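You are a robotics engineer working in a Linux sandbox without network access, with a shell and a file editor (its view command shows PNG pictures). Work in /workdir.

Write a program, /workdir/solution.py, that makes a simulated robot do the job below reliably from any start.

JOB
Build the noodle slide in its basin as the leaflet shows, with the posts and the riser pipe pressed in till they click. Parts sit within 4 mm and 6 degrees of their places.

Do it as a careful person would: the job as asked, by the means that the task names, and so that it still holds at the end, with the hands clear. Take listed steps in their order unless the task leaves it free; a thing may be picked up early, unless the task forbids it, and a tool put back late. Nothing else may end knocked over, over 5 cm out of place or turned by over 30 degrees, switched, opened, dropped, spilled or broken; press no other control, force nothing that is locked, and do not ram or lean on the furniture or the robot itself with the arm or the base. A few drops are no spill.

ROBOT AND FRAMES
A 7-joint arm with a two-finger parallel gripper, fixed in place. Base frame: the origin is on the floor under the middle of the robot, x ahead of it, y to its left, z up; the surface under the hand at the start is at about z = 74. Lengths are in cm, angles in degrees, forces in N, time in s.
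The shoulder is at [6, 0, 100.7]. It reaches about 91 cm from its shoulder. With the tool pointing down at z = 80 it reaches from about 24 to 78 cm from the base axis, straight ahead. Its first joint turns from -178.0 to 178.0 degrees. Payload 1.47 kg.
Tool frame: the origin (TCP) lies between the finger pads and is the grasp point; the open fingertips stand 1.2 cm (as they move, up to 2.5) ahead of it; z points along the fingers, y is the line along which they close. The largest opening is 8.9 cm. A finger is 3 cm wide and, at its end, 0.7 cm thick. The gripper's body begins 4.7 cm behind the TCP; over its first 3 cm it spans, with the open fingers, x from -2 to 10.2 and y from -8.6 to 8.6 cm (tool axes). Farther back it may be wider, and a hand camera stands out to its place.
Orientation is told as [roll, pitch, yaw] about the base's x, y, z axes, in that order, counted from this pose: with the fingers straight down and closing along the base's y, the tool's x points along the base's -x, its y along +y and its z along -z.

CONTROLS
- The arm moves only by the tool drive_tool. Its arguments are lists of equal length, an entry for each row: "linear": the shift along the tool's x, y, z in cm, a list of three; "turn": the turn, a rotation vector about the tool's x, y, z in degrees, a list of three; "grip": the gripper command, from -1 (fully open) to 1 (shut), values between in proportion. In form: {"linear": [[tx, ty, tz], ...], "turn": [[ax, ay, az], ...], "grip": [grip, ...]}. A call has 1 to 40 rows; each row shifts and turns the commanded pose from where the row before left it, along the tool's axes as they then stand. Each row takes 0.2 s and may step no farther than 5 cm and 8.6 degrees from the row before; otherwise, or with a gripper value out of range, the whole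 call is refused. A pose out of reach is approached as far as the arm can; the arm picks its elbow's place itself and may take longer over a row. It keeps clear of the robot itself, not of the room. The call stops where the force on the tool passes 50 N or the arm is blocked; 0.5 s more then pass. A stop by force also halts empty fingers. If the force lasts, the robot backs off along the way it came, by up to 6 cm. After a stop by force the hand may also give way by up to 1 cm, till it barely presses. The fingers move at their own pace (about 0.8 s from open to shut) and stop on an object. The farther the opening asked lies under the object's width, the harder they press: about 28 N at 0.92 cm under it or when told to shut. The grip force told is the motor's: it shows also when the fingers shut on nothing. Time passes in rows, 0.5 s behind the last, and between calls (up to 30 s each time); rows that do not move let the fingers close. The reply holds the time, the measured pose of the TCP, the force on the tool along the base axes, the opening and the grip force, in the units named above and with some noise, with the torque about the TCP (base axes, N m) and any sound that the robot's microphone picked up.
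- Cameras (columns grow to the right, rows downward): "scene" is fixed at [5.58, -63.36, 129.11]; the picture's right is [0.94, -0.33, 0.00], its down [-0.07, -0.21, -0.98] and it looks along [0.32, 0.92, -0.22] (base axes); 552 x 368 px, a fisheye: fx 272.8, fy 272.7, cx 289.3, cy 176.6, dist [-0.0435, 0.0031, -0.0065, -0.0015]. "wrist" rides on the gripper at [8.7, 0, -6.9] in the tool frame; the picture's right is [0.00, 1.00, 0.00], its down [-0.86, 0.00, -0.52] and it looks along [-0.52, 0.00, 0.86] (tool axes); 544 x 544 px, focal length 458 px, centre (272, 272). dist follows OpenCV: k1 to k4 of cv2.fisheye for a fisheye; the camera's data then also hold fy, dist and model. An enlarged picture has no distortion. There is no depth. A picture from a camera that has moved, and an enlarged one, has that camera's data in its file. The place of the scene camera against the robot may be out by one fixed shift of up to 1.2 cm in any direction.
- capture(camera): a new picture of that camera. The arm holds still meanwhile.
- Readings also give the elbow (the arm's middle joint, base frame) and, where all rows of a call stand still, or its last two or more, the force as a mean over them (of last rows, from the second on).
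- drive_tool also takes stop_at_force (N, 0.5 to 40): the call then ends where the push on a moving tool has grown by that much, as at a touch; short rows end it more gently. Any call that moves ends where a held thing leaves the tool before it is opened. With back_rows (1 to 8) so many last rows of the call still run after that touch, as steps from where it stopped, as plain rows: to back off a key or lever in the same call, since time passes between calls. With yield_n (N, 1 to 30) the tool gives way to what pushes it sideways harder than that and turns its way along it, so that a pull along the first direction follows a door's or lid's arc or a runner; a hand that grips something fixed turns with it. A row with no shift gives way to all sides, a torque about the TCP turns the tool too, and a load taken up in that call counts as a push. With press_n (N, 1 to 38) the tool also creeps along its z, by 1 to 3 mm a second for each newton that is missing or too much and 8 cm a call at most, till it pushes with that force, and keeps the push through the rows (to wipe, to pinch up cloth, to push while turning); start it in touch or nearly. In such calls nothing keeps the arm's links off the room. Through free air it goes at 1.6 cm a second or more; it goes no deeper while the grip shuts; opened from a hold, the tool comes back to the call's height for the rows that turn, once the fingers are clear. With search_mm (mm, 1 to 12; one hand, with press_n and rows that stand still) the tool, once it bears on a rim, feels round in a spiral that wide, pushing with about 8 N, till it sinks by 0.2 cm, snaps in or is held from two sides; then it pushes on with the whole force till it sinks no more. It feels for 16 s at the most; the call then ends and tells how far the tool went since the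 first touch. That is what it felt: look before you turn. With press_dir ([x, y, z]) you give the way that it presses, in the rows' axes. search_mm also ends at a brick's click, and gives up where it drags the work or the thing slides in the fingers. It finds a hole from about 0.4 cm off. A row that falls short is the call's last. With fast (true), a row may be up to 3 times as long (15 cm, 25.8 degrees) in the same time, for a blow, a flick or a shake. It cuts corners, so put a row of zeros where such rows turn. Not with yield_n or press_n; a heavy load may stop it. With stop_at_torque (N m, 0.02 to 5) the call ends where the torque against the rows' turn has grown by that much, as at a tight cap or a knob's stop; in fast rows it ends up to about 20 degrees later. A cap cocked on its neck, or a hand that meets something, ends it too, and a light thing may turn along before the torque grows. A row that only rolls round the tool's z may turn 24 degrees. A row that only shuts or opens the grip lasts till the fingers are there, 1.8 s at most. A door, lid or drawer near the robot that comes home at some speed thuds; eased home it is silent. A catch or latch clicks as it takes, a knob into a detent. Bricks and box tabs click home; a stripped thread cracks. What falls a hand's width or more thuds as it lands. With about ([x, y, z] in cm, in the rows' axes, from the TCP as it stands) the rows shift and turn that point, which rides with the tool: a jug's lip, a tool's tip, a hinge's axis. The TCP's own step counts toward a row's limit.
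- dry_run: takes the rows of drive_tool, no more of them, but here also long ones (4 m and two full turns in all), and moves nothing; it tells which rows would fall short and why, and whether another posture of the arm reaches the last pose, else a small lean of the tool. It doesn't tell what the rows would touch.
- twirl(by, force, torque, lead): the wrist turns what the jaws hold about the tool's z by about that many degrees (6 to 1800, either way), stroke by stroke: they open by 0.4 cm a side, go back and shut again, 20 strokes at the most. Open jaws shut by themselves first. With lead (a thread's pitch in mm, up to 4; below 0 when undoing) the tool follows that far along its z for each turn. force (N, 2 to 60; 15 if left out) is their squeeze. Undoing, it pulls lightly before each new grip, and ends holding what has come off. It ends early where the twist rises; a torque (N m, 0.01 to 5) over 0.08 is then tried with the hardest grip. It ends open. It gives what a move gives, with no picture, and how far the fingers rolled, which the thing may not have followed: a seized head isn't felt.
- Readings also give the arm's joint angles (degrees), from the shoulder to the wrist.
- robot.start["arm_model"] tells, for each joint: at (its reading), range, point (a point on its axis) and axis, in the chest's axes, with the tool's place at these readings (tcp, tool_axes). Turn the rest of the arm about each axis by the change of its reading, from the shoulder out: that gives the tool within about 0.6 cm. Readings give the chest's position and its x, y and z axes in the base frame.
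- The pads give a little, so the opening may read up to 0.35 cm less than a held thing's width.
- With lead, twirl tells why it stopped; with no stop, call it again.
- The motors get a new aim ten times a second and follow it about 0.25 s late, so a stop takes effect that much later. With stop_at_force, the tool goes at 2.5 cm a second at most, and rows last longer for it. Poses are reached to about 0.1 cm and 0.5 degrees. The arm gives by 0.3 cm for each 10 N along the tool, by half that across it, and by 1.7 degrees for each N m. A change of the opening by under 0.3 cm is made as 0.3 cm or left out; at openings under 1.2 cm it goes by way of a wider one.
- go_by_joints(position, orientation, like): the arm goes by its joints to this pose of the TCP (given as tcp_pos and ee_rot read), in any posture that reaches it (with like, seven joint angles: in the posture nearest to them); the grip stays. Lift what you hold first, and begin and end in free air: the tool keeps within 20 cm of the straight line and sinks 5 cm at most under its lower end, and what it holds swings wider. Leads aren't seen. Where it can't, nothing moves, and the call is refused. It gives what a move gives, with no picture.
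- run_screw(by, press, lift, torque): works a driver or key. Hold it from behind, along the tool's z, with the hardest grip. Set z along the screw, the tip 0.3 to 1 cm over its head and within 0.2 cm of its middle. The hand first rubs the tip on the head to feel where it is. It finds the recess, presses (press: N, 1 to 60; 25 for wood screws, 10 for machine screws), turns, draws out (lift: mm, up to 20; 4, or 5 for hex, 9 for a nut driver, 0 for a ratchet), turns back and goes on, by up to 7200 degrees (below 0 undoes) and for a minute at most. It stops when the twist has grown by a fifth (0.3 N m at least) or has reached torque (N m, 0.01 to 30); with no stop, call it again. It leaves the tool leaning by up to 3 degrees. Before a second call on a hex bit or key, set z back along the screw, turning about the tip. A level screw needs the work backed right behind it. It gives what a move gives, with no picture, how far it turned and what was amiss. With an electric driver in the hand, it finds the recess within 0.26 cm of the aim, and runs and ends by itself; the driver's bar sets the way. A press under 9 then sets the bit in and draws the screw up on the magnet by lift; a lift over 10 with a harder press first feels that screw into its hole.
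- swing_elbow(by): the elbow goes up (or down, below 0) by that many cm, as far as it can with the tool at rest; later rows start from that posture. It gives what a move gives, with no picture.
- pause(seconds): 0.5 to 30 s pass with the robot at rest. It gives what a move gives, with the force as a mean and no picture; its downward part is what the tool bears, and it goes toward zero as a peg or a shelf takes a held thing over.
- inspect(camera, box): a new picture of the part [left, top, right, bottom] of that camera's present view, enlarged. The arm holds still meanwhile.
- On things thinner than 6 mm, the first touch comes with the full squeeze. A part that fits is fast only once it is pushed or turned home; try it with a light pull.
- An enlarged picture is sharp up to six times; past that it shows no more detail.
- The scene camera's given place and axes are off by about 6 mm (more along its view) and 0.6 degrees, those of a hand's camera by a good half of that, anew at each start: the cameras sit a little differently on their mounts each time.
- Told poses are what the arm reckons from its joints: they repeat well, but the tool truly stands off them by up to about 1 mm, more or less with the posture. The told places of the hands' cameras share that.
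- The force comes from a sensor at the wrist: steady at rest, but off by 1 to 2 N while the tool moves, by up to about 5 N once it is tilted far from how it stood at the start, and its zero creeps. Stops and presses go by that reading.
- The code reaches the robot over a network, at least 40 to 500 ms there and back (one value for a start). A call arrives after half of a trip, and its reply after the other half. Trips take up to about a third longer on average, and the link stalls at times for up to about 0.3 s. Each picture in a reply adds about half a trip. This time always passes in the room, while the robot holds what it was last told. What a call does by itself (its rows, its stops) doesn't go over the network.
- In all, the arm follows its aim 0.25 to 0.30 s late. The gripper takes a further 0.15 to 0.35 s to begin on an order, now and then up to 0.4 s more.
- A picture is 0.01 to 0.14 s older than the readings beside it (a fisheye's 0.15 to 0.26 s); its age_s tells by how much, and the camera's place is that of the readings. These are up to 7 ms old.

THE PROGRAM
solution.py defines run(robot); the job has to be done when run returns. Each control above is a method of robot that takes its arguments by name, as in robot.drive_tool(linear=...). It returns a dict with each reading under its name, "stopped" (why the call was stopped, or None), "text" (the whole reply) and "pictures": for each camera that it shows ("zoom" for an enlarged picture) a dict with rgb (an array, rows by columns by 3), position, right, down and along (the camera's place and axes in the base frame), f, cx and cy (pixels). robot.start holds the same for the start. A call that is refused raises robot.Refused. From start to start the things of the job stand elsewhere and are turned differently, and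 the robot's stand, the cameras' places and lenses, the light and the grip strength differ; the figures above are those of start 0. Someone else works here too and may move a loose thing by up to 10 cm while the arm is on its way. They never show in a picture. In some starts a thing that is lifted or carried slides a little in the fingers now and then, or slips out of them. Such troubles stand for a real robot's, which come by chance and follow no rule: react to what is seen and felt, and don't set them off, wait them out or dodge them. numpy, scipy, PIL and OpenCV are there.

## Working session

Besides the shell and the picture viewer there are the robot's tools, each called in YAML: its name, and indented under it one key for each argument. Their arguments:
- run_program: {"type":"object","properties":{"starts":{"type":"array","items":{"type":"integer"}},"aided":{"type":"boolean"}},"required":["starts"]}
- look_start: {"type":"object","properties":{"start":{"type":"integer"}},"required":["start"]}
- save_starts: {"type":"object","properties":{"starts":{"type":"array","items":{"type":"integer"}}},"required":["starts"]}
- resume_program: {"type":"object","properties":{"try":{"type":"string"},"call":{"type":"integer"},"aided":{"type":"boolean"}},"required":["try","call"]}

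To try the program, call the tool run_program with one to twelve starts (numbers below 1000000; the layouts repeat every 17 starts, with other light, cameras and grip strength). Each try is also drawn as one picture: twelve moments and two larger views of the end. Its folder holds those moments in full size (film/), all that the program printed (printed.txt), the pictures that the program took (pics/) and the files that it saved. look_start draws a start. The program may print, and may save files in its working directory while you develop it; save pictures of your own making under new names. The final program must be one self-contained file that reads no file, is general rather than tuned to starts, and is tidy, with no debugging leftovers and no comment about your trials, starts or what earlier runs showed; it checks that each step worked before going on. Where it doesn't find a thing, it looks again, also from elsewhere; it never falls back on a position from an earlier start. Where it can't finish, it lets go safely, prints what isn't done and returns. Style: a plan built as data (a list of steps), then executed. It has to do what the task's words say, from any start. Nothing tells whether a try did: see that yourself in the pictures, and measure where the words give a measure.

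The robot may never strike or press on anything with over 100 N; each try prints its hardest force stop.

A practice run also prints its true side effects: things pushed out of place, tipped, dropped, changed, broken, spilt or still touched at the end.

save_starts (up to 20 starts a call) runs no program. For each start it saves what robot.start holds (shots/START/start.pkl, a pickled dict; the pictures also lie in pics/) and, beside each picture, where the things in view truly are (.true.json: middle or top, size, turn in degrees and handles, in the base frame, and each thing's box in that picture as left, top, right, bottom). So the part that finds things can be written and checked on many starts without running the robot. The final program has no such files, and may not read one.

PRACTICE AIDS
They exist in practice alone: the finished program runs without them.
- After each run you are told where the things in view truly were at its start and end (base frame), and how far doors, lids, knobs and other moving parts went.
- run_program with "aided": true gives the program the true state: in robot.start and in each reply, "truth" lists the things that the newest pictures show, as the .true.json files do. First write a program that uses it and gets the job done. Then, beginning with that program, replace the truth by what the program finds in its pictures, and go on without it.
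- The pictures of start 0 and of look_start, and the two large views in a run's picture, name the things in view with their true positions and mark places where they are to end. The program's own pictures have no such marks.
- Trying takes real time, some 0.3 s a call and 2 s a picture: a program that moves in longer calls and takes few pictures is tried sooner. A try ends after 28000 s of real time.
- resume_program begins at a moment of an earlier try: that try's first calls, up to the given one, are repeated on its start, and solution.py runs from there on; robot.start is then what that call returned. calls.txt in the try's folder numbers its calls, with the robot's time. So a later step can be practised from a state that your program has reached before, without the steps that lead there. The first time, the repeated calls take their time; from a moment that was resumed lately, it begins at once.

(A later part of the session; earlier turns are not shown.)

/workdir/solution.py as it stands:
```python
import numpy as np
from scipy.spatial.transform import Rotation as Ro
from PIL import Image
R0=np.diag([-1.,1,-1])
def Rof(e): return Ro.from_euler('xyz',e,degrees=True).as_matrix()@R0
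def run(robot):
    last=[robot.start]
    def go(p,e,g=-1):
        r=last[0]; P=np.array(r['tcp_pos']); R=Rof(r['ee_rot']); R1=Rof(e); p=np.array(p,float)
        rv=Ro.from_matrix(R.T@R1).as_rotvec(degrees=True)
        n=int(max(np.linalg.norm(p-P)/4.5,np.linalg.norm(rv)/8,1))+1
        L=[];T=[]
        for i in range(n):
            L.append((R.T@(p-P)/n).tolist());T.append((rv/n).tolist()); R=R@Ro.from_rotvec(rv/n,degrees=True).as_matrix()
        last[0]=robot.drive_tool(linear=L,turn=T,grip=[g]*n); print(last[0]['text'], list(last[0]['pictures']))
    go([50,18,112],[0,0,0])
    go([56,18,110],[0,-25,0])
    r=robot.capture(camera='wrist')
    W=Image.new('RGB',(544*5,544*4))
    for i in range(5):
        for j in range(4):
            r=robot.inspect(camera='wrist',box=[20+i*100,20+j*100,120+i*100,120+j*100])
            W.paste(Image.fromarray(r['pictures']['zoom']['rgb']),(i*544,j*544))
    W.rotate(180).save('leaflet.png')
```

run_program:
  starts: [2]

```text
start 2: the program ran to its end; ended at 7 s after 23 calls; force stops 0; side effects: none; picture: runs/004_start2/film.png
truly, at the start (base frame, cm): noodle basin middle [47.1, 16.8, 76.1], turned -88.0 degrees; long chute middle [44.2, 39.1, 76.7], turned -180.0 degrees; short chute middle [67.9, 55.4, 76.5], turned -178.0 degrees; long chute middle [53.6, 47.0, 76.7], turned -178.0 degrees; relish dish middle [45.9, 54.5, 75.6], turned -57.0 degrees; relish dish middle [56.2, 65.5, 75.6], turned -2.0 degrees; relish dish middle [29.5, 30.0, 75.6], turned -98.0 degrees; pump screen middle [32.0, -13.7, 75.8], turned 32.0 degrees; water pump middle [36.9, -35.3, 77.6], turned -66.0 degrees; pump spout middle [38.3, 68.5, 75.8], turned -39.0 degrees; noodle strainer middle [43.9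, -9.5, 76.2], turned -80.0 degrees; short post middle [43.4, -18.7, 75.0], turned 82.0 degrees; short post middle [70.9, -9.7, 75.0], turned 165.0 degrees; medium post middle [53.6, -18.2, 80.0], turned -90.0 degrees; medium post middle [58.8, -5.7, 80.0], turned -90.0 degrees; tall post middle [58.8, -10.7, 82.3], turned -90.0 degrees
truly, at the end (base frame, cm): noodle basin middle [47.1, 16.8, 76.1], turned -88.0 degrees; long chute middle [44.2, 39.1, 76.7], turned -180.0 degrees; short chute middle [67.9, 55.4, 76.5], turned -178.0 degrees; long chute middle [53.6, 47.0, 76.7], turned -178.0 degrees; relish dish middle [45.9, 54.5, 75.6], turned -57.0 degrees; relish dish middle [56.2, 65.5, 75.6], turned -2.0 degrees; relish dish middle [29.5, 30.0, 75.6], turned -98.0 degrees; pump screen middle [32.0, -13.7, 75.8], turned 32.0 degrees; water pump middle [36.9, -35.3, 77.6], turned -66.0 degrees; pump spout middle [38.3, 68.5, 75.8], turned -39.0 degrees; noodle strainer middle [43.9, -9.5, 76.2], turned -80.0 degrees; short post middle [43.4, -18.7, 75.0], turned 82.0 degrees; short post middle [70.9, -9.7, 75.0], turned 165.0 degrees; medium post middle [53.6, -18.2, 80.0], turned -90.0 degrees; medium post middle [58.8, -5.7, 80.0], turned -90.0 degrees; tall post middle [58.8, -10.7, 82.3], turned -90.0 degrees
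t: 1.2
tcp_pos: [50.0, 18.04, 112.01]
ee_rot: [0.1, 0.0, 0.0]
ft_force: [0.2, 0.2, 0.0]
ft_torque: [-0.03, 0.04, -0.01]
gripper_width: 8.88
gripper_force: 0.0
joint angles: [21.9, 0.4, 0.3, 91.3, 0.1, 88.3, -157.7]
elbow: [11.1, 2.1, 129.99]
joints allow a turn about the tool's z of: [330.0, -10.0]
chest position: [0.0, 0.0, 100.71]
chest axes: [[1.0, 0.0, 0.0], [0.0, 1.0, 0.0], [0.0, 0.0, 1.0]] []
t: 2.7
tcp_pos: [55.99, 18.07, 109.99]
ee_rot: [0.1, -24.7, -0.2]
ft_force: [-0.1, -0.5, 0.3]
ft_torque: [0.06, 0.0, 0.03]
gripper_width: 8.88
gripper_force: 0.0
joint angles: [21.7, -7.3, 1.5, 111.4, -11.6, 53.6, -151.6]
elbow: [7.29, 0.71, 130.4]
joints allow a turn about the tool's z of: [330.0, -20.0]
chest position: [0.0, 0.0, 100.71]
chest axes: [[1.0, 0.0, 0.0], [0.0, 1.0, 0.0], [0.0, 0.0, 1.0]] []
```

```bash
cd /workdir; ls runs/004_start2; python3 -c "
from PIL import Image
a=Image.open('runs/004_start2/leaflet.png'); print(a.size)
a.resize((1700,1360)).save('pics/leaf.png')"
```

```text
calls.txt
film
film.png
leaflet.png
pics
printed.txt
solution.py
(2720, 2176)
```

View /workdir/pics/leaf.png

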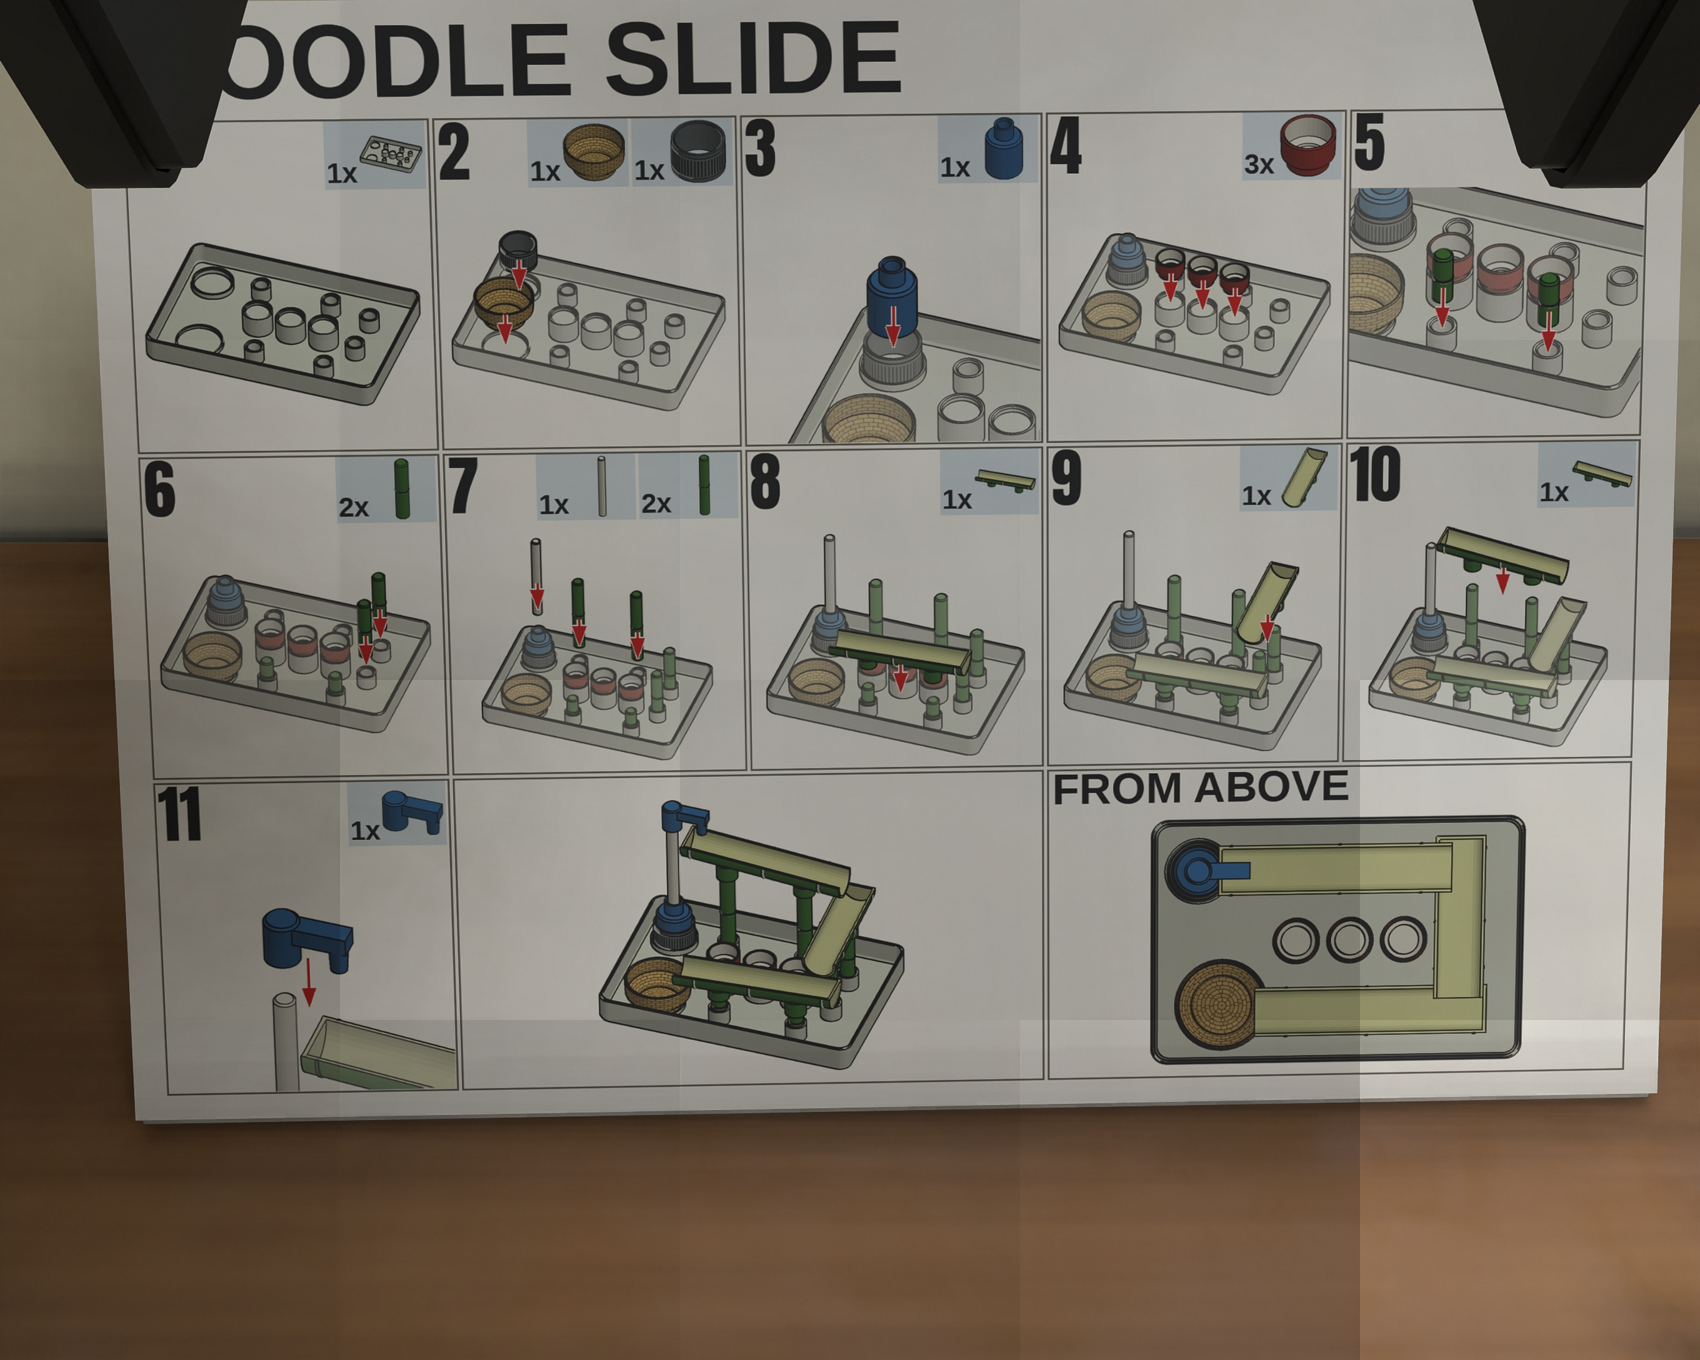

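```bash
cd /workdir; mkdir -p dev; cat > dev/explib.py <<'E'
import numpy as np, pickle, time
from scipy.spatial.transform import Rotation as Ro
from PIL import Image
R0=np.diag([-1.,1,-1])
def Rof(e): return Ro.from_euler('xyz',e,degrees=True).as_matrix()@R0
def eof(R): return Ro.from_matrix(R@R0).as_euler('xyz',degrees=True)
CAMP=np.array([8.68,0,-6.93]); CAMR=np.array([[0,1,0],[-0.8558,0,-0.5173],[-0.5173,0,0.8558]]).T
def viewpose(t,az,el,d):
    a,e=np.radians([az,el]); al=np.array([np.cos(a)*np.cos(e),np.sin(a)*np.cos(e),-np.sin(e)])
    right=np.array([-np.sin(a),np.cos(a),0]); down=np.cross(al,right)
    R=np.c_[right,down,al]@CAMR.T
    return np.array(t)-d*al-R@CAMP,R
class X:
    def __init__(s,robot): s.r=robot; s.last=robot.start; s.g=-1; s.pics=[]
    def pose(s): return np.array(s.last['tcp_pos']),Rof(s.last['ee_rot'])
    def go(s,p,R1,g=None,step=4.5,**kw):
        if g is not None: s.g=g
        P,R=s.pose(); p=np.array(p,float)
        rv=Ro.from_matrix(R.T@R1).as_rotvec(degrees=True)
        n=int(max(np.linalg.norm(p-P)/step,np.linalg.norm(rv)/8))+1
        L=[];T=[]
        for i in range(n):
            L.append((R.T@(p-P)/n).tolist());T.append((rv/n).tolist()); R=R@Ro.from_rotvec(rv/n,degrees=True).as_matrix()
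        s.last=s.r.drive_tool(linear=L,turn=T,grip=[s.g]*n,**kw)
        if s.last['stopped'] or np.linalg.norm(s.pose()[0]-p)>0.5: print('SHORT',p,s.last['text'])
        return s.last
    def joints(s,p,R,like=None):
        if like is None:
            like=[np.degrees(np.arctan2(p[1],p[0]-6)),0,0,90,0,90,s.last['joint angles'][6]]
        s.last=s.r.go_by_joints(position=list(map(float,p)),orientation=eof(R).tolist(),like=list(map(float,like)))
    def shot(s,name,box=None):
        r=s.r.capture(camera='wrist') if box is None else s.r.inspect(camera='wrist',box=[int(b) for b in box])
        p=r['pictures']['wrist' if box is None else 'zoom']
        s.pics.append(dict(name=name,pic=p,tcp=r.get('tcp_pos',s.last['tcp_pos']),rot=r.get('ee_rot',s.last['ee_rot']),truth=r.get('truth')))
        Image.fromarray(p['rgb']).save(name+'.png'); return r
    def view(s,name,t,az,el,d,size=None,hi=108):
        p,R=viewpose(t,az,el,d); P,Rc=s.pose()
        if np.linalg.norm(p[:2]-P[:2])>1:
            if P[2]<hi: s.go([P[0],P[1],hi],Rc)
            try: s.joints(np.array([p[0],p[1],max(p[2],hi)]),R)
            except Exception as e: print(name,'refused',e); return
        s.go(p,R)
        if size is None: return s.shot(name)
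        h=min(272,458*size/d/2); return s.shot(name,[272-h,272-h,272+h,272+h])
    def dump(s): pickle.dump(s.pics,open('pics.pkl','wb'))
E
cat > dev/e1.py <<'E'
def run(robot):
    x=X(robot); T=robot.start['truth']
    T=T['things'] if isinstance(T,dict) else T
    print(T)
    G=lambda n,i=0:[o for o in T if o['name']==n][i]
    b=G('noodle basin')['centre']
    x.view('basin_top',[b[0],b[1],75],0,88,42)
    for dy in (-10,0,10):
        for dx in (-5,5):
            x.view(f'basin_{dx}_{dy}',[b[0]+dx,b[1]+dy,75],0,88,30,16)
    x.view('basin_side',[b[0],b[1],76],0,30,36)
    x.view('rack_top',[57,-12,78],0,88,35,24)
    x.view('rack_side',[57,-12,82],-10,20,32,26)
    x.view('post_top',G('short post',0)['centre'],0,88,25,8)
    x.view('post_side',G('short post',1)['centre'],-20,40,25,8)
    for n in ('pump screen','water pump','noodle strainer'):
        c=G(n)['centre']
        x.view(n[-4:]+'_top',c,-30,88,25,11)
        x.view(n[-4:]+'_side',c,-60 if n=='water pump' else -80,22,25,11)
    for n in ('relish dish','pump spout','long chute','short chute'):
        c=G(n)['centre']; sz=25 if 'chute' in n else 8
        x.view(n.replace(' ','_')+'_top',c,45,75,28,sz)
        x.view(n.replace(' ','_')+'_side',c,70,20,28,sz)
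    x.dump()
E
cat dev/explib.py dev/e1.py > solution.py
```

```text
(no output)
```

run_program:
  starts: [2]
  aided: true

```text
start 2: the program ran to its end; ended at 120 s after 85 calls; force stops 0; side effects: none; picture: runs/005_start2/film.png
truly, at the start (base frame, cm): noodle basin middle [47.1, 16.8, 76.1], turned -88.0 degrees; long chute middle [44.2, 39.1, 76.7], turned -180.0 degrees; short chute middle [67.9, 55.4, 76.5], turned -178.0 degrees; long chute middle [53.6, 47.0, 76.7], turned -178.0 degrees; relish dish middle [45.9, 54.5, 75.6], turned -57.0 degrees; relish dish middle [56.2, 65.5, 75.6], turned -2.0 degrees; relish dish middle [29.5, 30.0, 75.6], turned -98.0 degrees; pump screen middle [32.0, -13.7, 75.8], turned 32.0 degrees; water pump middle [36.9, -35.3, 77.6], turned -66.0 degrees; pump spout middle [38.3, 68.5, 75.8], turned -39.0 degrees; noodle strainer middle [43.9, -9.5, 76.2], turned -80.0 degrees; short post middle [43.4, -18.7, 75.0], turned 82.0 degrees; short post middle [70.9, -9.7, 75.0], turned 165.0 degrees; medium post middle [53.6, -18.2, 80.0], turned -90.0 degrees; medium post middle [58.8, -5.7, 80.0], turned -90.0 degrees; tall post middle [58.8, -10.7, 82.3], turned -90.0 degrees
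truly, at the end (base frame, cm): noodle basin middle [47.1, 16.8, 76.1], turned -88.0 degrees; long chute middle [44.2, 39.1, 76.7], turned -180.0 degrees; short chute middle [67.9, 55.4, 76.5], turned -178.0 degrees; long chute middle [53.6, 47.0, 76.7], turned -178.0 degrees; relish dish middle [45.9, 54.5, 75.6], turned -57.0 degrees; relish dish middle [56.2, 65.5, 75.6], turned -2.0 degrees; relish dish middle [29.5, 30.0, 75.6], turned -98.0 degrees; pump spout middle [38.3, 68.5, 75.8], turned -39.0 degrees; noodle strainer middle [43.9, -9.5, 76.2], turned -80.0 degrees; tall post middle [58.8, -15.7, 82.3], turned -90.0 degrees; riser pipe middle [58.8, -20.7, 83.2], turned -90.0 degrees; leaflet middle [81.1, 16.8, 87.3], turned -89.0 degrees
tilt': 0, 'foot_top_z': [74.0, 78.3]}, {'name': 'long chute', 'centre': [44.2, 39.1, 76.7], 'size': [22.5, 4.8, 5.5], 'yaw': -180.0, 'tilt': 0, 'foot_top_z': [74.0, 79.5]}, {'name': 'short chute', 'centre': [67.9, 55.4, 76.5], 'size': [16.0, 4.8, 5.1], 'yaw': -178.0, 'tilt': 0, 'foot_top_z': [74.0, 79.1]}, {'name': 'long chute', 'centre': [53.6, 47.0, 76.7], 'size': [22.5, 4.8, 5.5], 'yaw': -178.0, 'tilt': 0, 'foot_top_z': [74.0, 79.5]}, {'name': 'relish dish', 'centre': [45.9, 54.5, 75.6], 'size': [4.5, 4.5, 3.2], 'yaw': -57.0, 'tilt': 0, 'foot_top_z': [74.0, 77.2]}, {'name': 'relish dish', 'centre': [56.2, 65.5, 75.6], 'size': [4.5, 4.5, 3.2], 'yaw': -2.0, 'tilt': 0, 'foot_top_z': [74.0, 77.2]}, {'name': 'relish dish', 'centre': [29.5, 30.0, 75.6], 'size': [4.5, 4.5, 3.2], 'yaw': -98.0, 'tilt': 0, 'foot_top_z': [74.0, 77.2]}, {'name': 'pump screen', 'centre': [32.0, -13.7, 75.8], 'size': [5.5, 5.5, 3.6], 'yaw': 32.0, 'tilt': 0, 'foot_top_z': [74.0, 77.6]}, {'name': 'water pump', 'centre': [36.9, -35.3, 77.6], 'size':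 [4.7, 4.7, 7.3], 'yaw': -66.0, 'tilt': 0, 'foot_top_z': [74.0, 81.3]}, {'name': 'pump spout', 'centre': [38.3, 68.5, 75.8], 'size': [6.3, 2.6, 3.6], 'yaw': -39.0, 'tilt': 0, 'foot_top_z': [74.0, 77.6]}, {'name': 'noodle strainer', 'centre': [43.9, -9.5, 76.2], 'size': [9.0, 9.0, 4.4], 'yaw': -80.0, 'tilt': 0, 'foot_top_z': [74.0, 78.4]}, {'name': 'short post', 'centre': [43.4, -18.7, 75.0], 'size': [2.0, 2.0, 5.5], 'yaw': 82.0, 'tilt': 90, 'foot_top_z': [74.0, 76.0]}, {'name': 'short post', 'centre': [70.9, -9.7, 75.0], 'size': [2.0, 2.0, 5.5], 'yaw': 165.0, 'tilt': 90, 'foot_top_z': [74.0, 76.0]}, {'name': 'medium post', 'centre': [53.6, -18.2, 80.0], 'size': [2.0, 2.0, 10.5], 'yaw': -90.0, 'tilt': 0, 'foot_top_z': [74.8, 85.3]}, {'name': 'medium post', 'centre': [58.8, -5.7, 80.0], 'size': [2.0, 2.0, 10.5], 'yaw': -90.0, 'tilt': 0, 'foot_top_z': [74.8, 85.3]}, {'name': 'tall post', 'centre': [58.8, -10.7, 82.3], 'size': [2.0, 2.0, 15.0], 'yaw': -90.0, 'tilt': 0, 'foot_top_z': [74.8, 89.8]}]
basin_5_0 refused it found no way there; nothing moved
basin_5_10 refused it found no way there; nothing moved
rack_top refused it found no way there; nothing moved
reen_side refused it found no way there; nothing moved
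iner_side refused it found no way there; nothing moved
relish_dish_top refused it found no way there; nothing moved
pump_spout_top refused it found no way there; nothing moved
short_chute_top refused it found no way there; nothing moved
```

```bash
cd /workdir; cat > dev/mont.py <<'E'
import sys
from PIL import Image, ImageDraw
out=sys.argv[1]; cols=int(sys.argv[2]); sz=int(sys.argv[3]); fs=sys.argv[4:]
rows=(len(fs)+cols-1)//cols
W=Image.new('RGB',(cols*sz,rows*sz))
for i,f in enumerate(fs):
    a=Image.open(f).convert('RGB'); a.thumbnail((sz,sz)); ImageDraw.Draw(a).text((3,3),f.split('/')[-1],fill=(255,255,0))
    W.paste(a,((i%cols)*sz,(i//cols)*sz))
W.save(out)
E
ls runs/005_start2; cd runs/005_start2; python3 ../../dev/mont.py ../../pics/a.png 3 544 basin_top.png basin_side.png basin_-5_0.png rack_side.png post_top.png post_side.png;  python3 ../../dev/mont.py ../../pics/b.png 3 544 reen_top.png pump_top.png pump_side.png iner_top.png relish_dish_side.png pump_spout_side.png long_chute_top.png long_chute_side.png short_chute_side.png
```

```text
basin_-5_-10.png
basin_-5_0.png
basin_-5_10.png
basin_5_-10.png
basin_side.png
basin_top.png
calls.txt
film
film.png
iner_top.png
long_chute_side.png
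long_chute_top.png
pics
pics.pkl
post_side.png
post_top.png
printed.txt
pump_side.png
pump_spout_side.png
pump_top.png
rack_side.png
reen_top.png
relish_dish_side.png
short_chute_side.png
solution.py
```

View /workdir/pics/a.png

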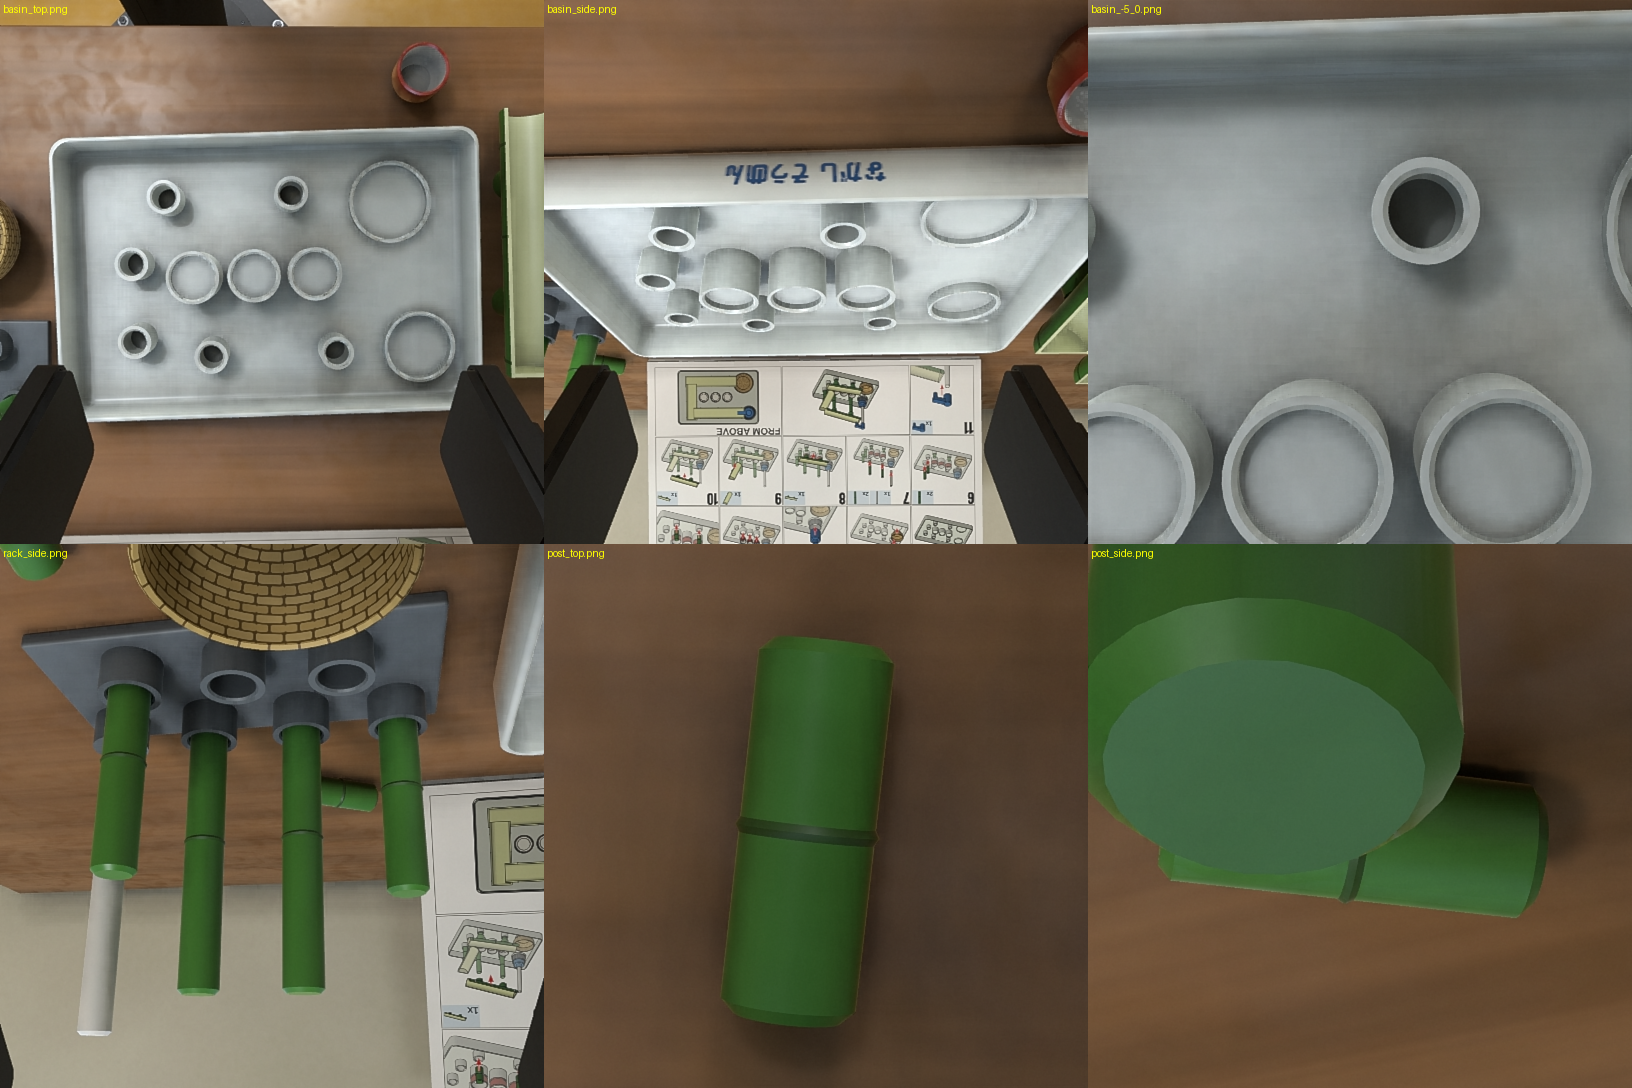

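View /workdir/pics/b.png

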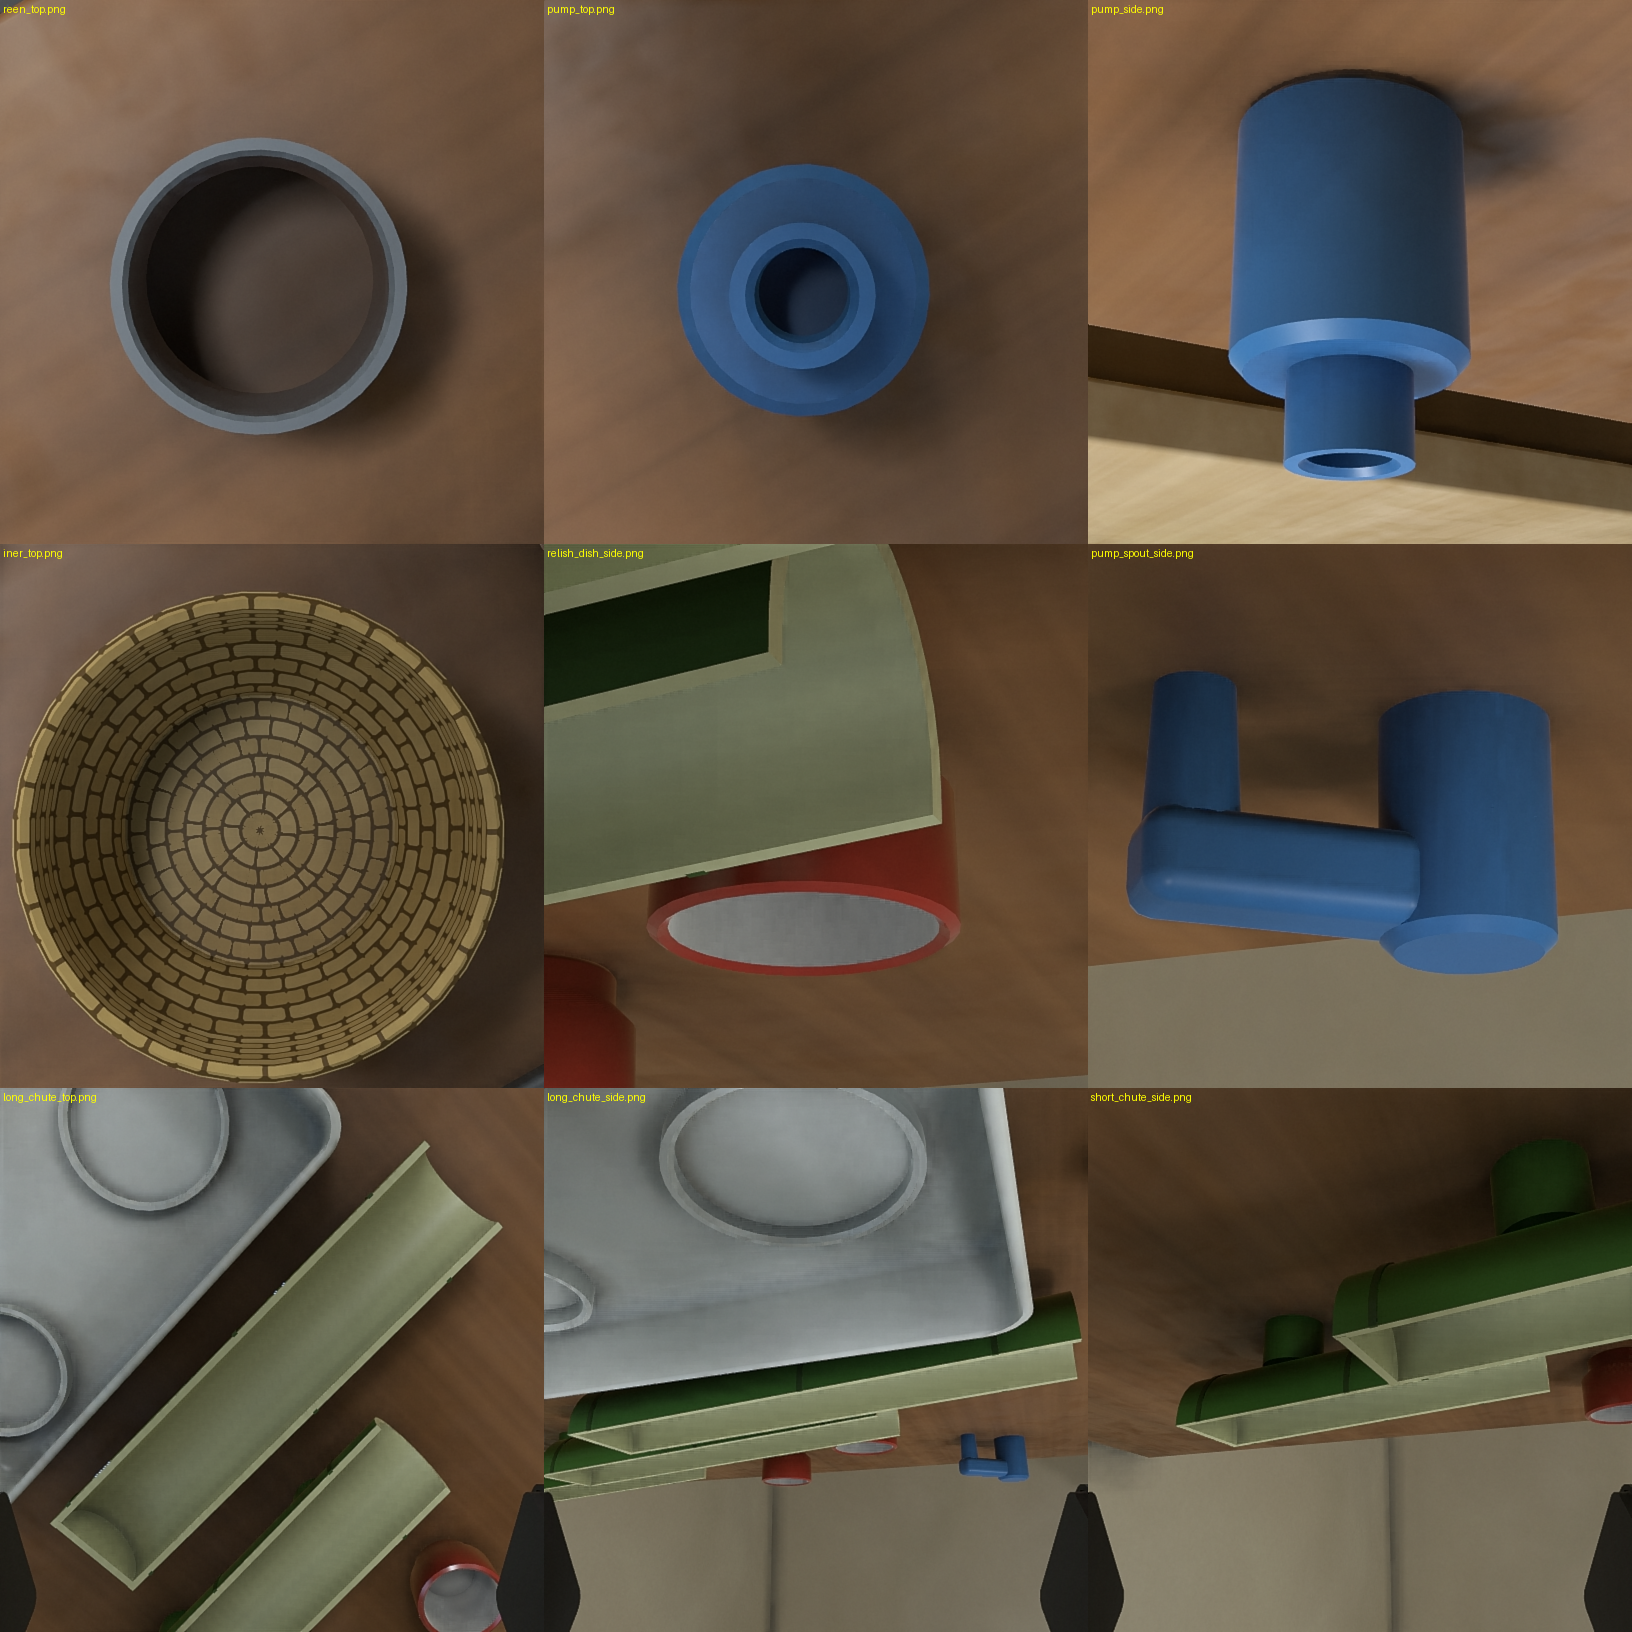

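```bash
cd /workdir; python3 - <<'E'
import json,pickle
import numpy as np
for s in range(17):
    t=json.load(open(f'shots/{s}/pics/000_scene.true.json'))['things']
    st=pickle.load(open(f'shots/{s}/start.pkl','rb'))
    w=st['pictures']['wrist']; sc=st['pictures']['scene']
    print(s,w['f'],w['cx'],np.round(sc['position']),np.round(sc['along'],2),st['joint angles'])
    for o in t:
        c=np.array(o['centre']); d=np.hypot(c[0]-6,c[1])
        if d>70 or (o['name']=='short post' and abs(o['tilt']-90)>2) or d<28:
            az=np.degrees(np.arctan2(c[1],c[0]-6))
            print('      ',o['name'],c,'d=%.1f'%d,'yaw',o['yaw'],'rel',round((o['yaw']-az+180)%360-180),o['tilt'])
E
cat > dev/kin.py <<'E'
import numpy as np
from scipy.spatial.transform import Rotation
def spin(axis, deg):
    return Rotation.from_rotvec(np.multiply.outer(np.radians(deg), axis)).as_matrix()
class Arm:
    def __init__(self, start):
        m = start["arm_model"]
        chest = np.array(start["chest position"])
        self.at, self.range = np.array(m["at"]), np.array(m["range"])
        self.point, self.axis = np.array(m["point"]) + chest, np.array(m["axis"])
        self.axis /= np.linalg.norm(self.axis, axis=1)[:, None]
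        self.tcp = np.array(m["tcp"]) + chest
        self.tool = Rotation.from_matrix(np.array(m["tool_axes"]).T).as_matrix()
    def forward(self, q):
        q = np.atleast_2d(q)
        R, t = np.tile(np.eye(3), (len(q), 1, 1)), np.zeros((len(q), 3))
        points, axes = [], []
        for j in range(7):
            points.append(R @ self.point[j] + t)
            axes.append(R @ self.axis[j])
            R = R @ spin(self.axis[j], q[:, j] - self.at[j])
            t = points[-1] - R @ self.point[j]
        return R @ self.tcp + t, R @ self.tool, np.stack(points, 1), np.stack(axes, 1)
    def inverse(self, p, R, seed=None):
        p=np.atleast_2d(p); R=np.reshape(R,(-1,3,3))
        if seed is None:
            w = p - 24.7 * R[:, :, 2] - self.point[0]
            q = np.tile([0., 10, 0, 90, 0, 80, 0], (len(p), 1))
            q[:, 0] = np.degrees(np.arctan2(w[:, 1], w[:, 0]))
            d = self.forward(q)[1].transpose(0, 2, 1) @ R
            q[:, 6] = np.degrees(np.arctan2(d[:, 1, 0] - d[:, 0, 1], d[:, 0, 0] + d[:, 1, 1]))
        else:
            q = np.array(np.broadcast_to(seed, (len(p), 7)), float)
        for _ in range(25):
            p0, R0, points, axes = self.forward(q)
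            err = np.c_[p - p0, 20 * Rotation.from_matrix(R @ R0.transpose(0, 2, 1)).as_rotvec()]
            if np.abs(err).max() < 0.02: break
            J = np.concatenate([np.cross(axes, p0[:, None] - points), 20 * axes], 2)
            J[:, 2] = 0
            step = np.degrees(J @ np.linalg.solve(J.transpose(0, 2, 1) @ J + 1.0 * np.eye(6), err[..., None]))[..., 0]
            q += step * np.minimum(1, 25 / (np.abs(step).max(1, keepdims=True) + 1e-9))
            q[:, 3] = np.minimum(q[:, 3], 152)
        if seed is None: q[:, 6] = (q[:, 6] + 180) % 360 - 180
        return q, np.abs(err).max(1) < 0.1
E
python3 - <<'E'
import sys; sys.path.insert(0,'/workdir/dev')
from kin import *
import pickle,time
np.set_printoptions(suppress=True,precision=2,linewidth=150)
st=pickle.load(open('/workdir/shots/2/start.pkl','rb'))
A=Arm(st)
p,R,P,Ax=A.forward(np.zeros(7)); print(p,R,P,Ax)
for q4 in (140,150,155,158,160,165,170): 
    P=A.forward([0,0,0,q4,0,0,0])[2][0]; print(q4,np.linalg.norm(P[4]-P[1]))
print(A.forward([21.7, -7.3, 1.5, 111.4, -11.6, 53.6, -151.6])[0])
t=time.time()
xs=np.arange(22,84,4.); print(np.c_[xs,A.inverse(np.c_[xs,xs*0,xs*0+77],np.tile(np.diag([1.,-1,-1]),(len(xs),1,1)))[0]],time.time()-t)
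E
```

```text
0 457.7 272.0 [  6. -63. 129.] [ 0.32  0.92 -0.22] [65.5, -37.9, -34.3, 130.0, -20.4, 83.2, -140.3]
       short chute [69.4 38.  76.5] d=73.9 yaw 26.0 rel -5 0
       long chute [60.2 52.2 76.7] d=75.2 yaw 1.0 rel -43 0
1 457.7 272.0 [ 22. -64. 128.] [-0.1   0.61 -0.79] [74.8, -48.0, -43.9, 122.8, -31.2, 94.9, -141.0]
       relish dish [23.   6.  75.6] d=18.0 yaw -141.0 rel -160 0
       pump spout [57.7 55.4 75.8] d=75.8 yaw -51.0 rel -98 0
       short post [ 26.6 -10.   75. ] d=22.9 yaw -38.0 rel -12 90
2 457.7 272.0 [  6.  50. 144.] [ 0.57  0.12 -0.81] [26.2, 0.7, 3.9, 108.3, -0.1, 71.1, -149.8]
       short chute [67.9 55.4 76.5] d=83.1 yaw -178.0 rel 140 0
       relish dish [56.2 65.5 75.6] d=82.5 yaw -2.0 rel -55 0
       pump spout [38.3 68.5 75.8] d=75.7 yaw -39.0 rel -104 0
3 457.7 272.0 [  6.  65. 144.] [ 0.7  -0.09 -0.7 ] [-24.4, 1.5, -7.6, 111.3, 0.2, 67.0, 147.9]
       pump spout [56.9 60.  75.8] d=78.7 yaw -129.0 rel -179 0
       short post [ 78.4 -11.   75. ] d=73.2 yaw -141.0 rel -132 90
4 457.7 272.0 [ 21. -64. 144.] [-0.51  0.59 -0.63] [-95.1, -50.9, 62.9, 120.3, 43.8, 89.3, 135.2]
       short chute [59.3 70.  76.5] d=88.0 yaw 87.0 rel 34 0
       long chute [50.1 57.7 76.7] d=72.6 yaw -179.0 rel 128 0
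       relish dish [34.3 66.4 75.6] d=72.2 yaw 131.0 rel 64 0
       water pump [29.4  4.1 77.6] d=23.8 yaw -114.0 rel -124 0
       pump spout [48.7 70.2 75.8] d=82.2 yaw -106.0 rel -165 0
       short post [30.1 -7.8 75. ] d=25.3 yaw 119.0 rel 137 90
5 457.7 272.0 [ 23.  64. 128.] [ 0.49 -0.37 -0.79] [69.4, -42.5, -37.8, 125.2, -24.4, 90.8, -140.5]
       relish dish [53.6 56.6 75.6] d=74.0 yaw 31.0 rel -19 0
       water pump [ 64.8 -46.8  77.6] d=75.2 yaw -152.0 rel -113 0
       short post [ 72.3 -36.4  75. ] d=75.6 yaw -150.0 rel -121 90
6 457.7 272.0 [ 22.  64. 128.] [ 0.19 -0.31 -0.93] [-47.4, -28.5, -1.0, 124.5, -0.4, 84.1, 131.8]
       long chute [45.2 64.2 76.7] d=75.2 yaw 72.0 rel 13 0
       short chute [58.3 63.2 76.5] d=82.0 yaw 80.0 rel 30 0
       pump spout [31.2 67.5 75.8] d=72.1 yaw -32.0 rel -102 0
7 457.7 272.0 [  7.  50. 129.] [ 0.87  0.14 -0.48] [-40.1, -14.6, 7.4, 111.4, 1.9, 83.0, 146.7]
       short chute [37.4 67.3 76.5] d=74.3 yaw 148.0 rel 83 0
       pump spout [54.9 63.4 75.8] d=80.1 yaw 165.0 rel 113 0
8 457.7 272.0 [  5.  49. 128.] [ 0.01 -0.57 -0.82] [39.0, -6.9, -0.3, 109.5, 0.0, 77.4, -141.3]
       short chute [61.6 62.9 76.5] d=84.0 yaw 70.0 rel 21 0
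       relish dish [36.6 65.7 75.6] d=72.5 yaw 76.0 rel 11 0
9 457.7 272.0 [ 40.  49. 128.] [ 0.   -0.29 -0.96] [-25.1, 1.1, -1.5, 111.9, 0.0, 67.0, 153.4]
       short chute [64.  56.4 76.5] d=80.9 yaw -172.0 rel 144 0
       relish dish [32.9 65.3 75.6] d=70.6 yaw -15.0 rel -83 0
       pump spout [41.5 62.  75.8] d=71.4 yaw -156.0 rel 144 0
10 457.7 272.0 [ 40.  50. 128.] [ 0.12 -0.21 -0.97] [95.0, -39.0, -64.1, 124.7, -35.4, 77.4, -134.1]
       short chute [61.2 59.7 76.5] d=81.3 yaw 108.0 rel 61 0
       pump spout [40.3 62.4 75.8] d=71.2 yaw -94.0 rel -155 0
11 457.7 272.0 [  7.  50. 129.] [ 0.85 -0.18 -0.5 ] [94.3, -41.6, -62.8, 122.0, -36.6, 82.0, -135.2]
       short chute [57.9 60.3 76.5] d=79.6 yaw -174.0 rel 137 0
       long chute [52.4 53.1 76.7] d=70.5 yaw -180.0 rel 131 0
       relish dish [35.8 69.6 75.6] d=75.7 yaw -82.0 rel -149 0
       water pump [30.6  0.7 77.6] d=24.6 yaw 154.0 rel 152 0
       pump spout [47.2 72.1 75.8] d=83.0 yaw 168.0 rel 108 0
12 457.7 272.0 [  6.  49. 145.] [ 0.59 -0.66 -0.47] [-25.9, -2.8, -0.7, 99.4, 0.0, 83.4, 153.4]
       long chute [61.  46.  76.7] d=71.7 yaw 176.0 rel 136 0
       short chute [64.6 64.7 76.5] d=87.3 yaw 89.0 rel 41 0
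       long chute [43.1 64.6 76.7] d=74.5 yaw -16.0 rel -76 0
       water pump [30.3  0.2 77.6] d=24.3 yaw -78.0 rel -78 0
13 457.7 272.0 [  6.  49. 129.] [ 0.76 -0.48 -0.43] [47.9, -8.7, 1.3, 120.1, 0.2, 68.5, -130.7]
       short chute [44.5 66.  76.5] d=76.4 yaw 175.0 rel 115 0
       short post [59.8 -5.4 75.4] d=54.1 yaw 73.0 rel 79 100
       short post [28.  -4.2 75. ] d=22.4 yaw -15.0 rel -4 90
14 457.7 272.0 [ 22.  64. 144.] [ 0.   -0.69 -0.73] [-72.7, 2.5, 26.0, 101.2, -1.2, 76.4, 133.6]
       short chute [70.3 41.4 76.5] d=76.5 yaw -5.0 rel -38 0
       short post [ 55.2 -36.5  75.5] d=61.3 yaw 17.0 rel 54 101
15 457.7 272.0 [ 41. -49. 128.] [ 0.65  0.39 -0.66] [94.4, -41.2, -61.2, 119.1, -35.5, 85.0, -135.9]
       short chute [51.3 72.3 76.5] d=85.3 yaw -133.0 rel 169 0
       relish dish [33.7 67.5 75.6] d=73.0 yaw -118.0 rel 174 0
16 457.7 272.0 [  6. -65. 144.] [ 0.52  0.   -0.85] [-94.5, -46.8, 61.6, 118.4, 39.9, 88.8, 136.2]
       short chute [63.  54.  76.5] d=78.5 yaw 146.0 rel 103 0
       relish dish [48.3 58.2 75.6] d=71.9 yaw -127.0 rel 179 0
       short post [ 60.8 -29.1  75.4] d=62.0 yaw 55.0 rel 83 80
[[ -4.1    0.   188.94]] [[[-1. -0.  0.]
  [ 0. -1.  0.]
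  [ 0.  0.  1.]]] [[[  6.     0.   100.71]
  [  6.     0.   100.71]
  [  6.    -0.   130.01]
  [ 11.25  -0.01 130.01]
  [  3.5    0.   164.26]
  [  3.5    0.   164.26]
  [ -4.1   -0.   173.96]]] [[[ 0.  0.  1.]
  [ 0.  1.  0.]
  [-0.  0.  1.]
  [ 0.  1. -0.]
  [ 0. -0.  1.]
  [-0.  1. -0.]
  [ 0.  0.  1.]]]
140 34.166587752421954
150 29.302197836758516
155 26.79679504807059
158 25.274309163163323
160 24.252425549494138
165 21.67817071011432
170 19.085515480997312
[[ 55.98  18.07 109.97]]
[[  22.      0.01 -309.66    0.    152.      0.    262.1     0.02]
 [  26.      0.16 -266.99    0.    152.      0.2   225.61    0.27]
 [  30.     -0.07 -145.77    0.    152.      0.03  117.57   -0.05]
 [  34.      0.01  -21.44    0.    152.     -0.     30.03    0.  ]
 [  38.      0.01   -4.35    0.    152.      0.     24.07    0.  ]
 [  42.      0.01    3.65    0.    151.78    0.     24.55    0.  ]
 [  46.      0.      9.49    0.    143.66   -0.     26.84    0.  ]
 [  50.      0.     15.14    0.    135.22   -0.     29.63    0.  ]
 [  54.      0.     20.76    0.    126.37   -0.     32.86    0.  ]
 [  58.      0.     26.5     0.    116.95   -0.     36.54    0.  ]
 [  62.      0.     32.52    0.    106.76   -0.     40.7     0.  ]
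 [  66.      0.     39.04    0.     95.46   -0.     45.5     0.  ]
 [  70.      0.     46.42    0.     82.37   -0.     51.2     0.  ]
 [  74.      0.     55.57    0.     65.89   -0.     58.54    0.  ]
 [  78.      0.     71.42    0.     36.86   -0.01   71.71    0.  ]
 [  82.      0.     73.37    0.     33.58   -0.01   71.84    0.01]] 0.0068264007568359375
```

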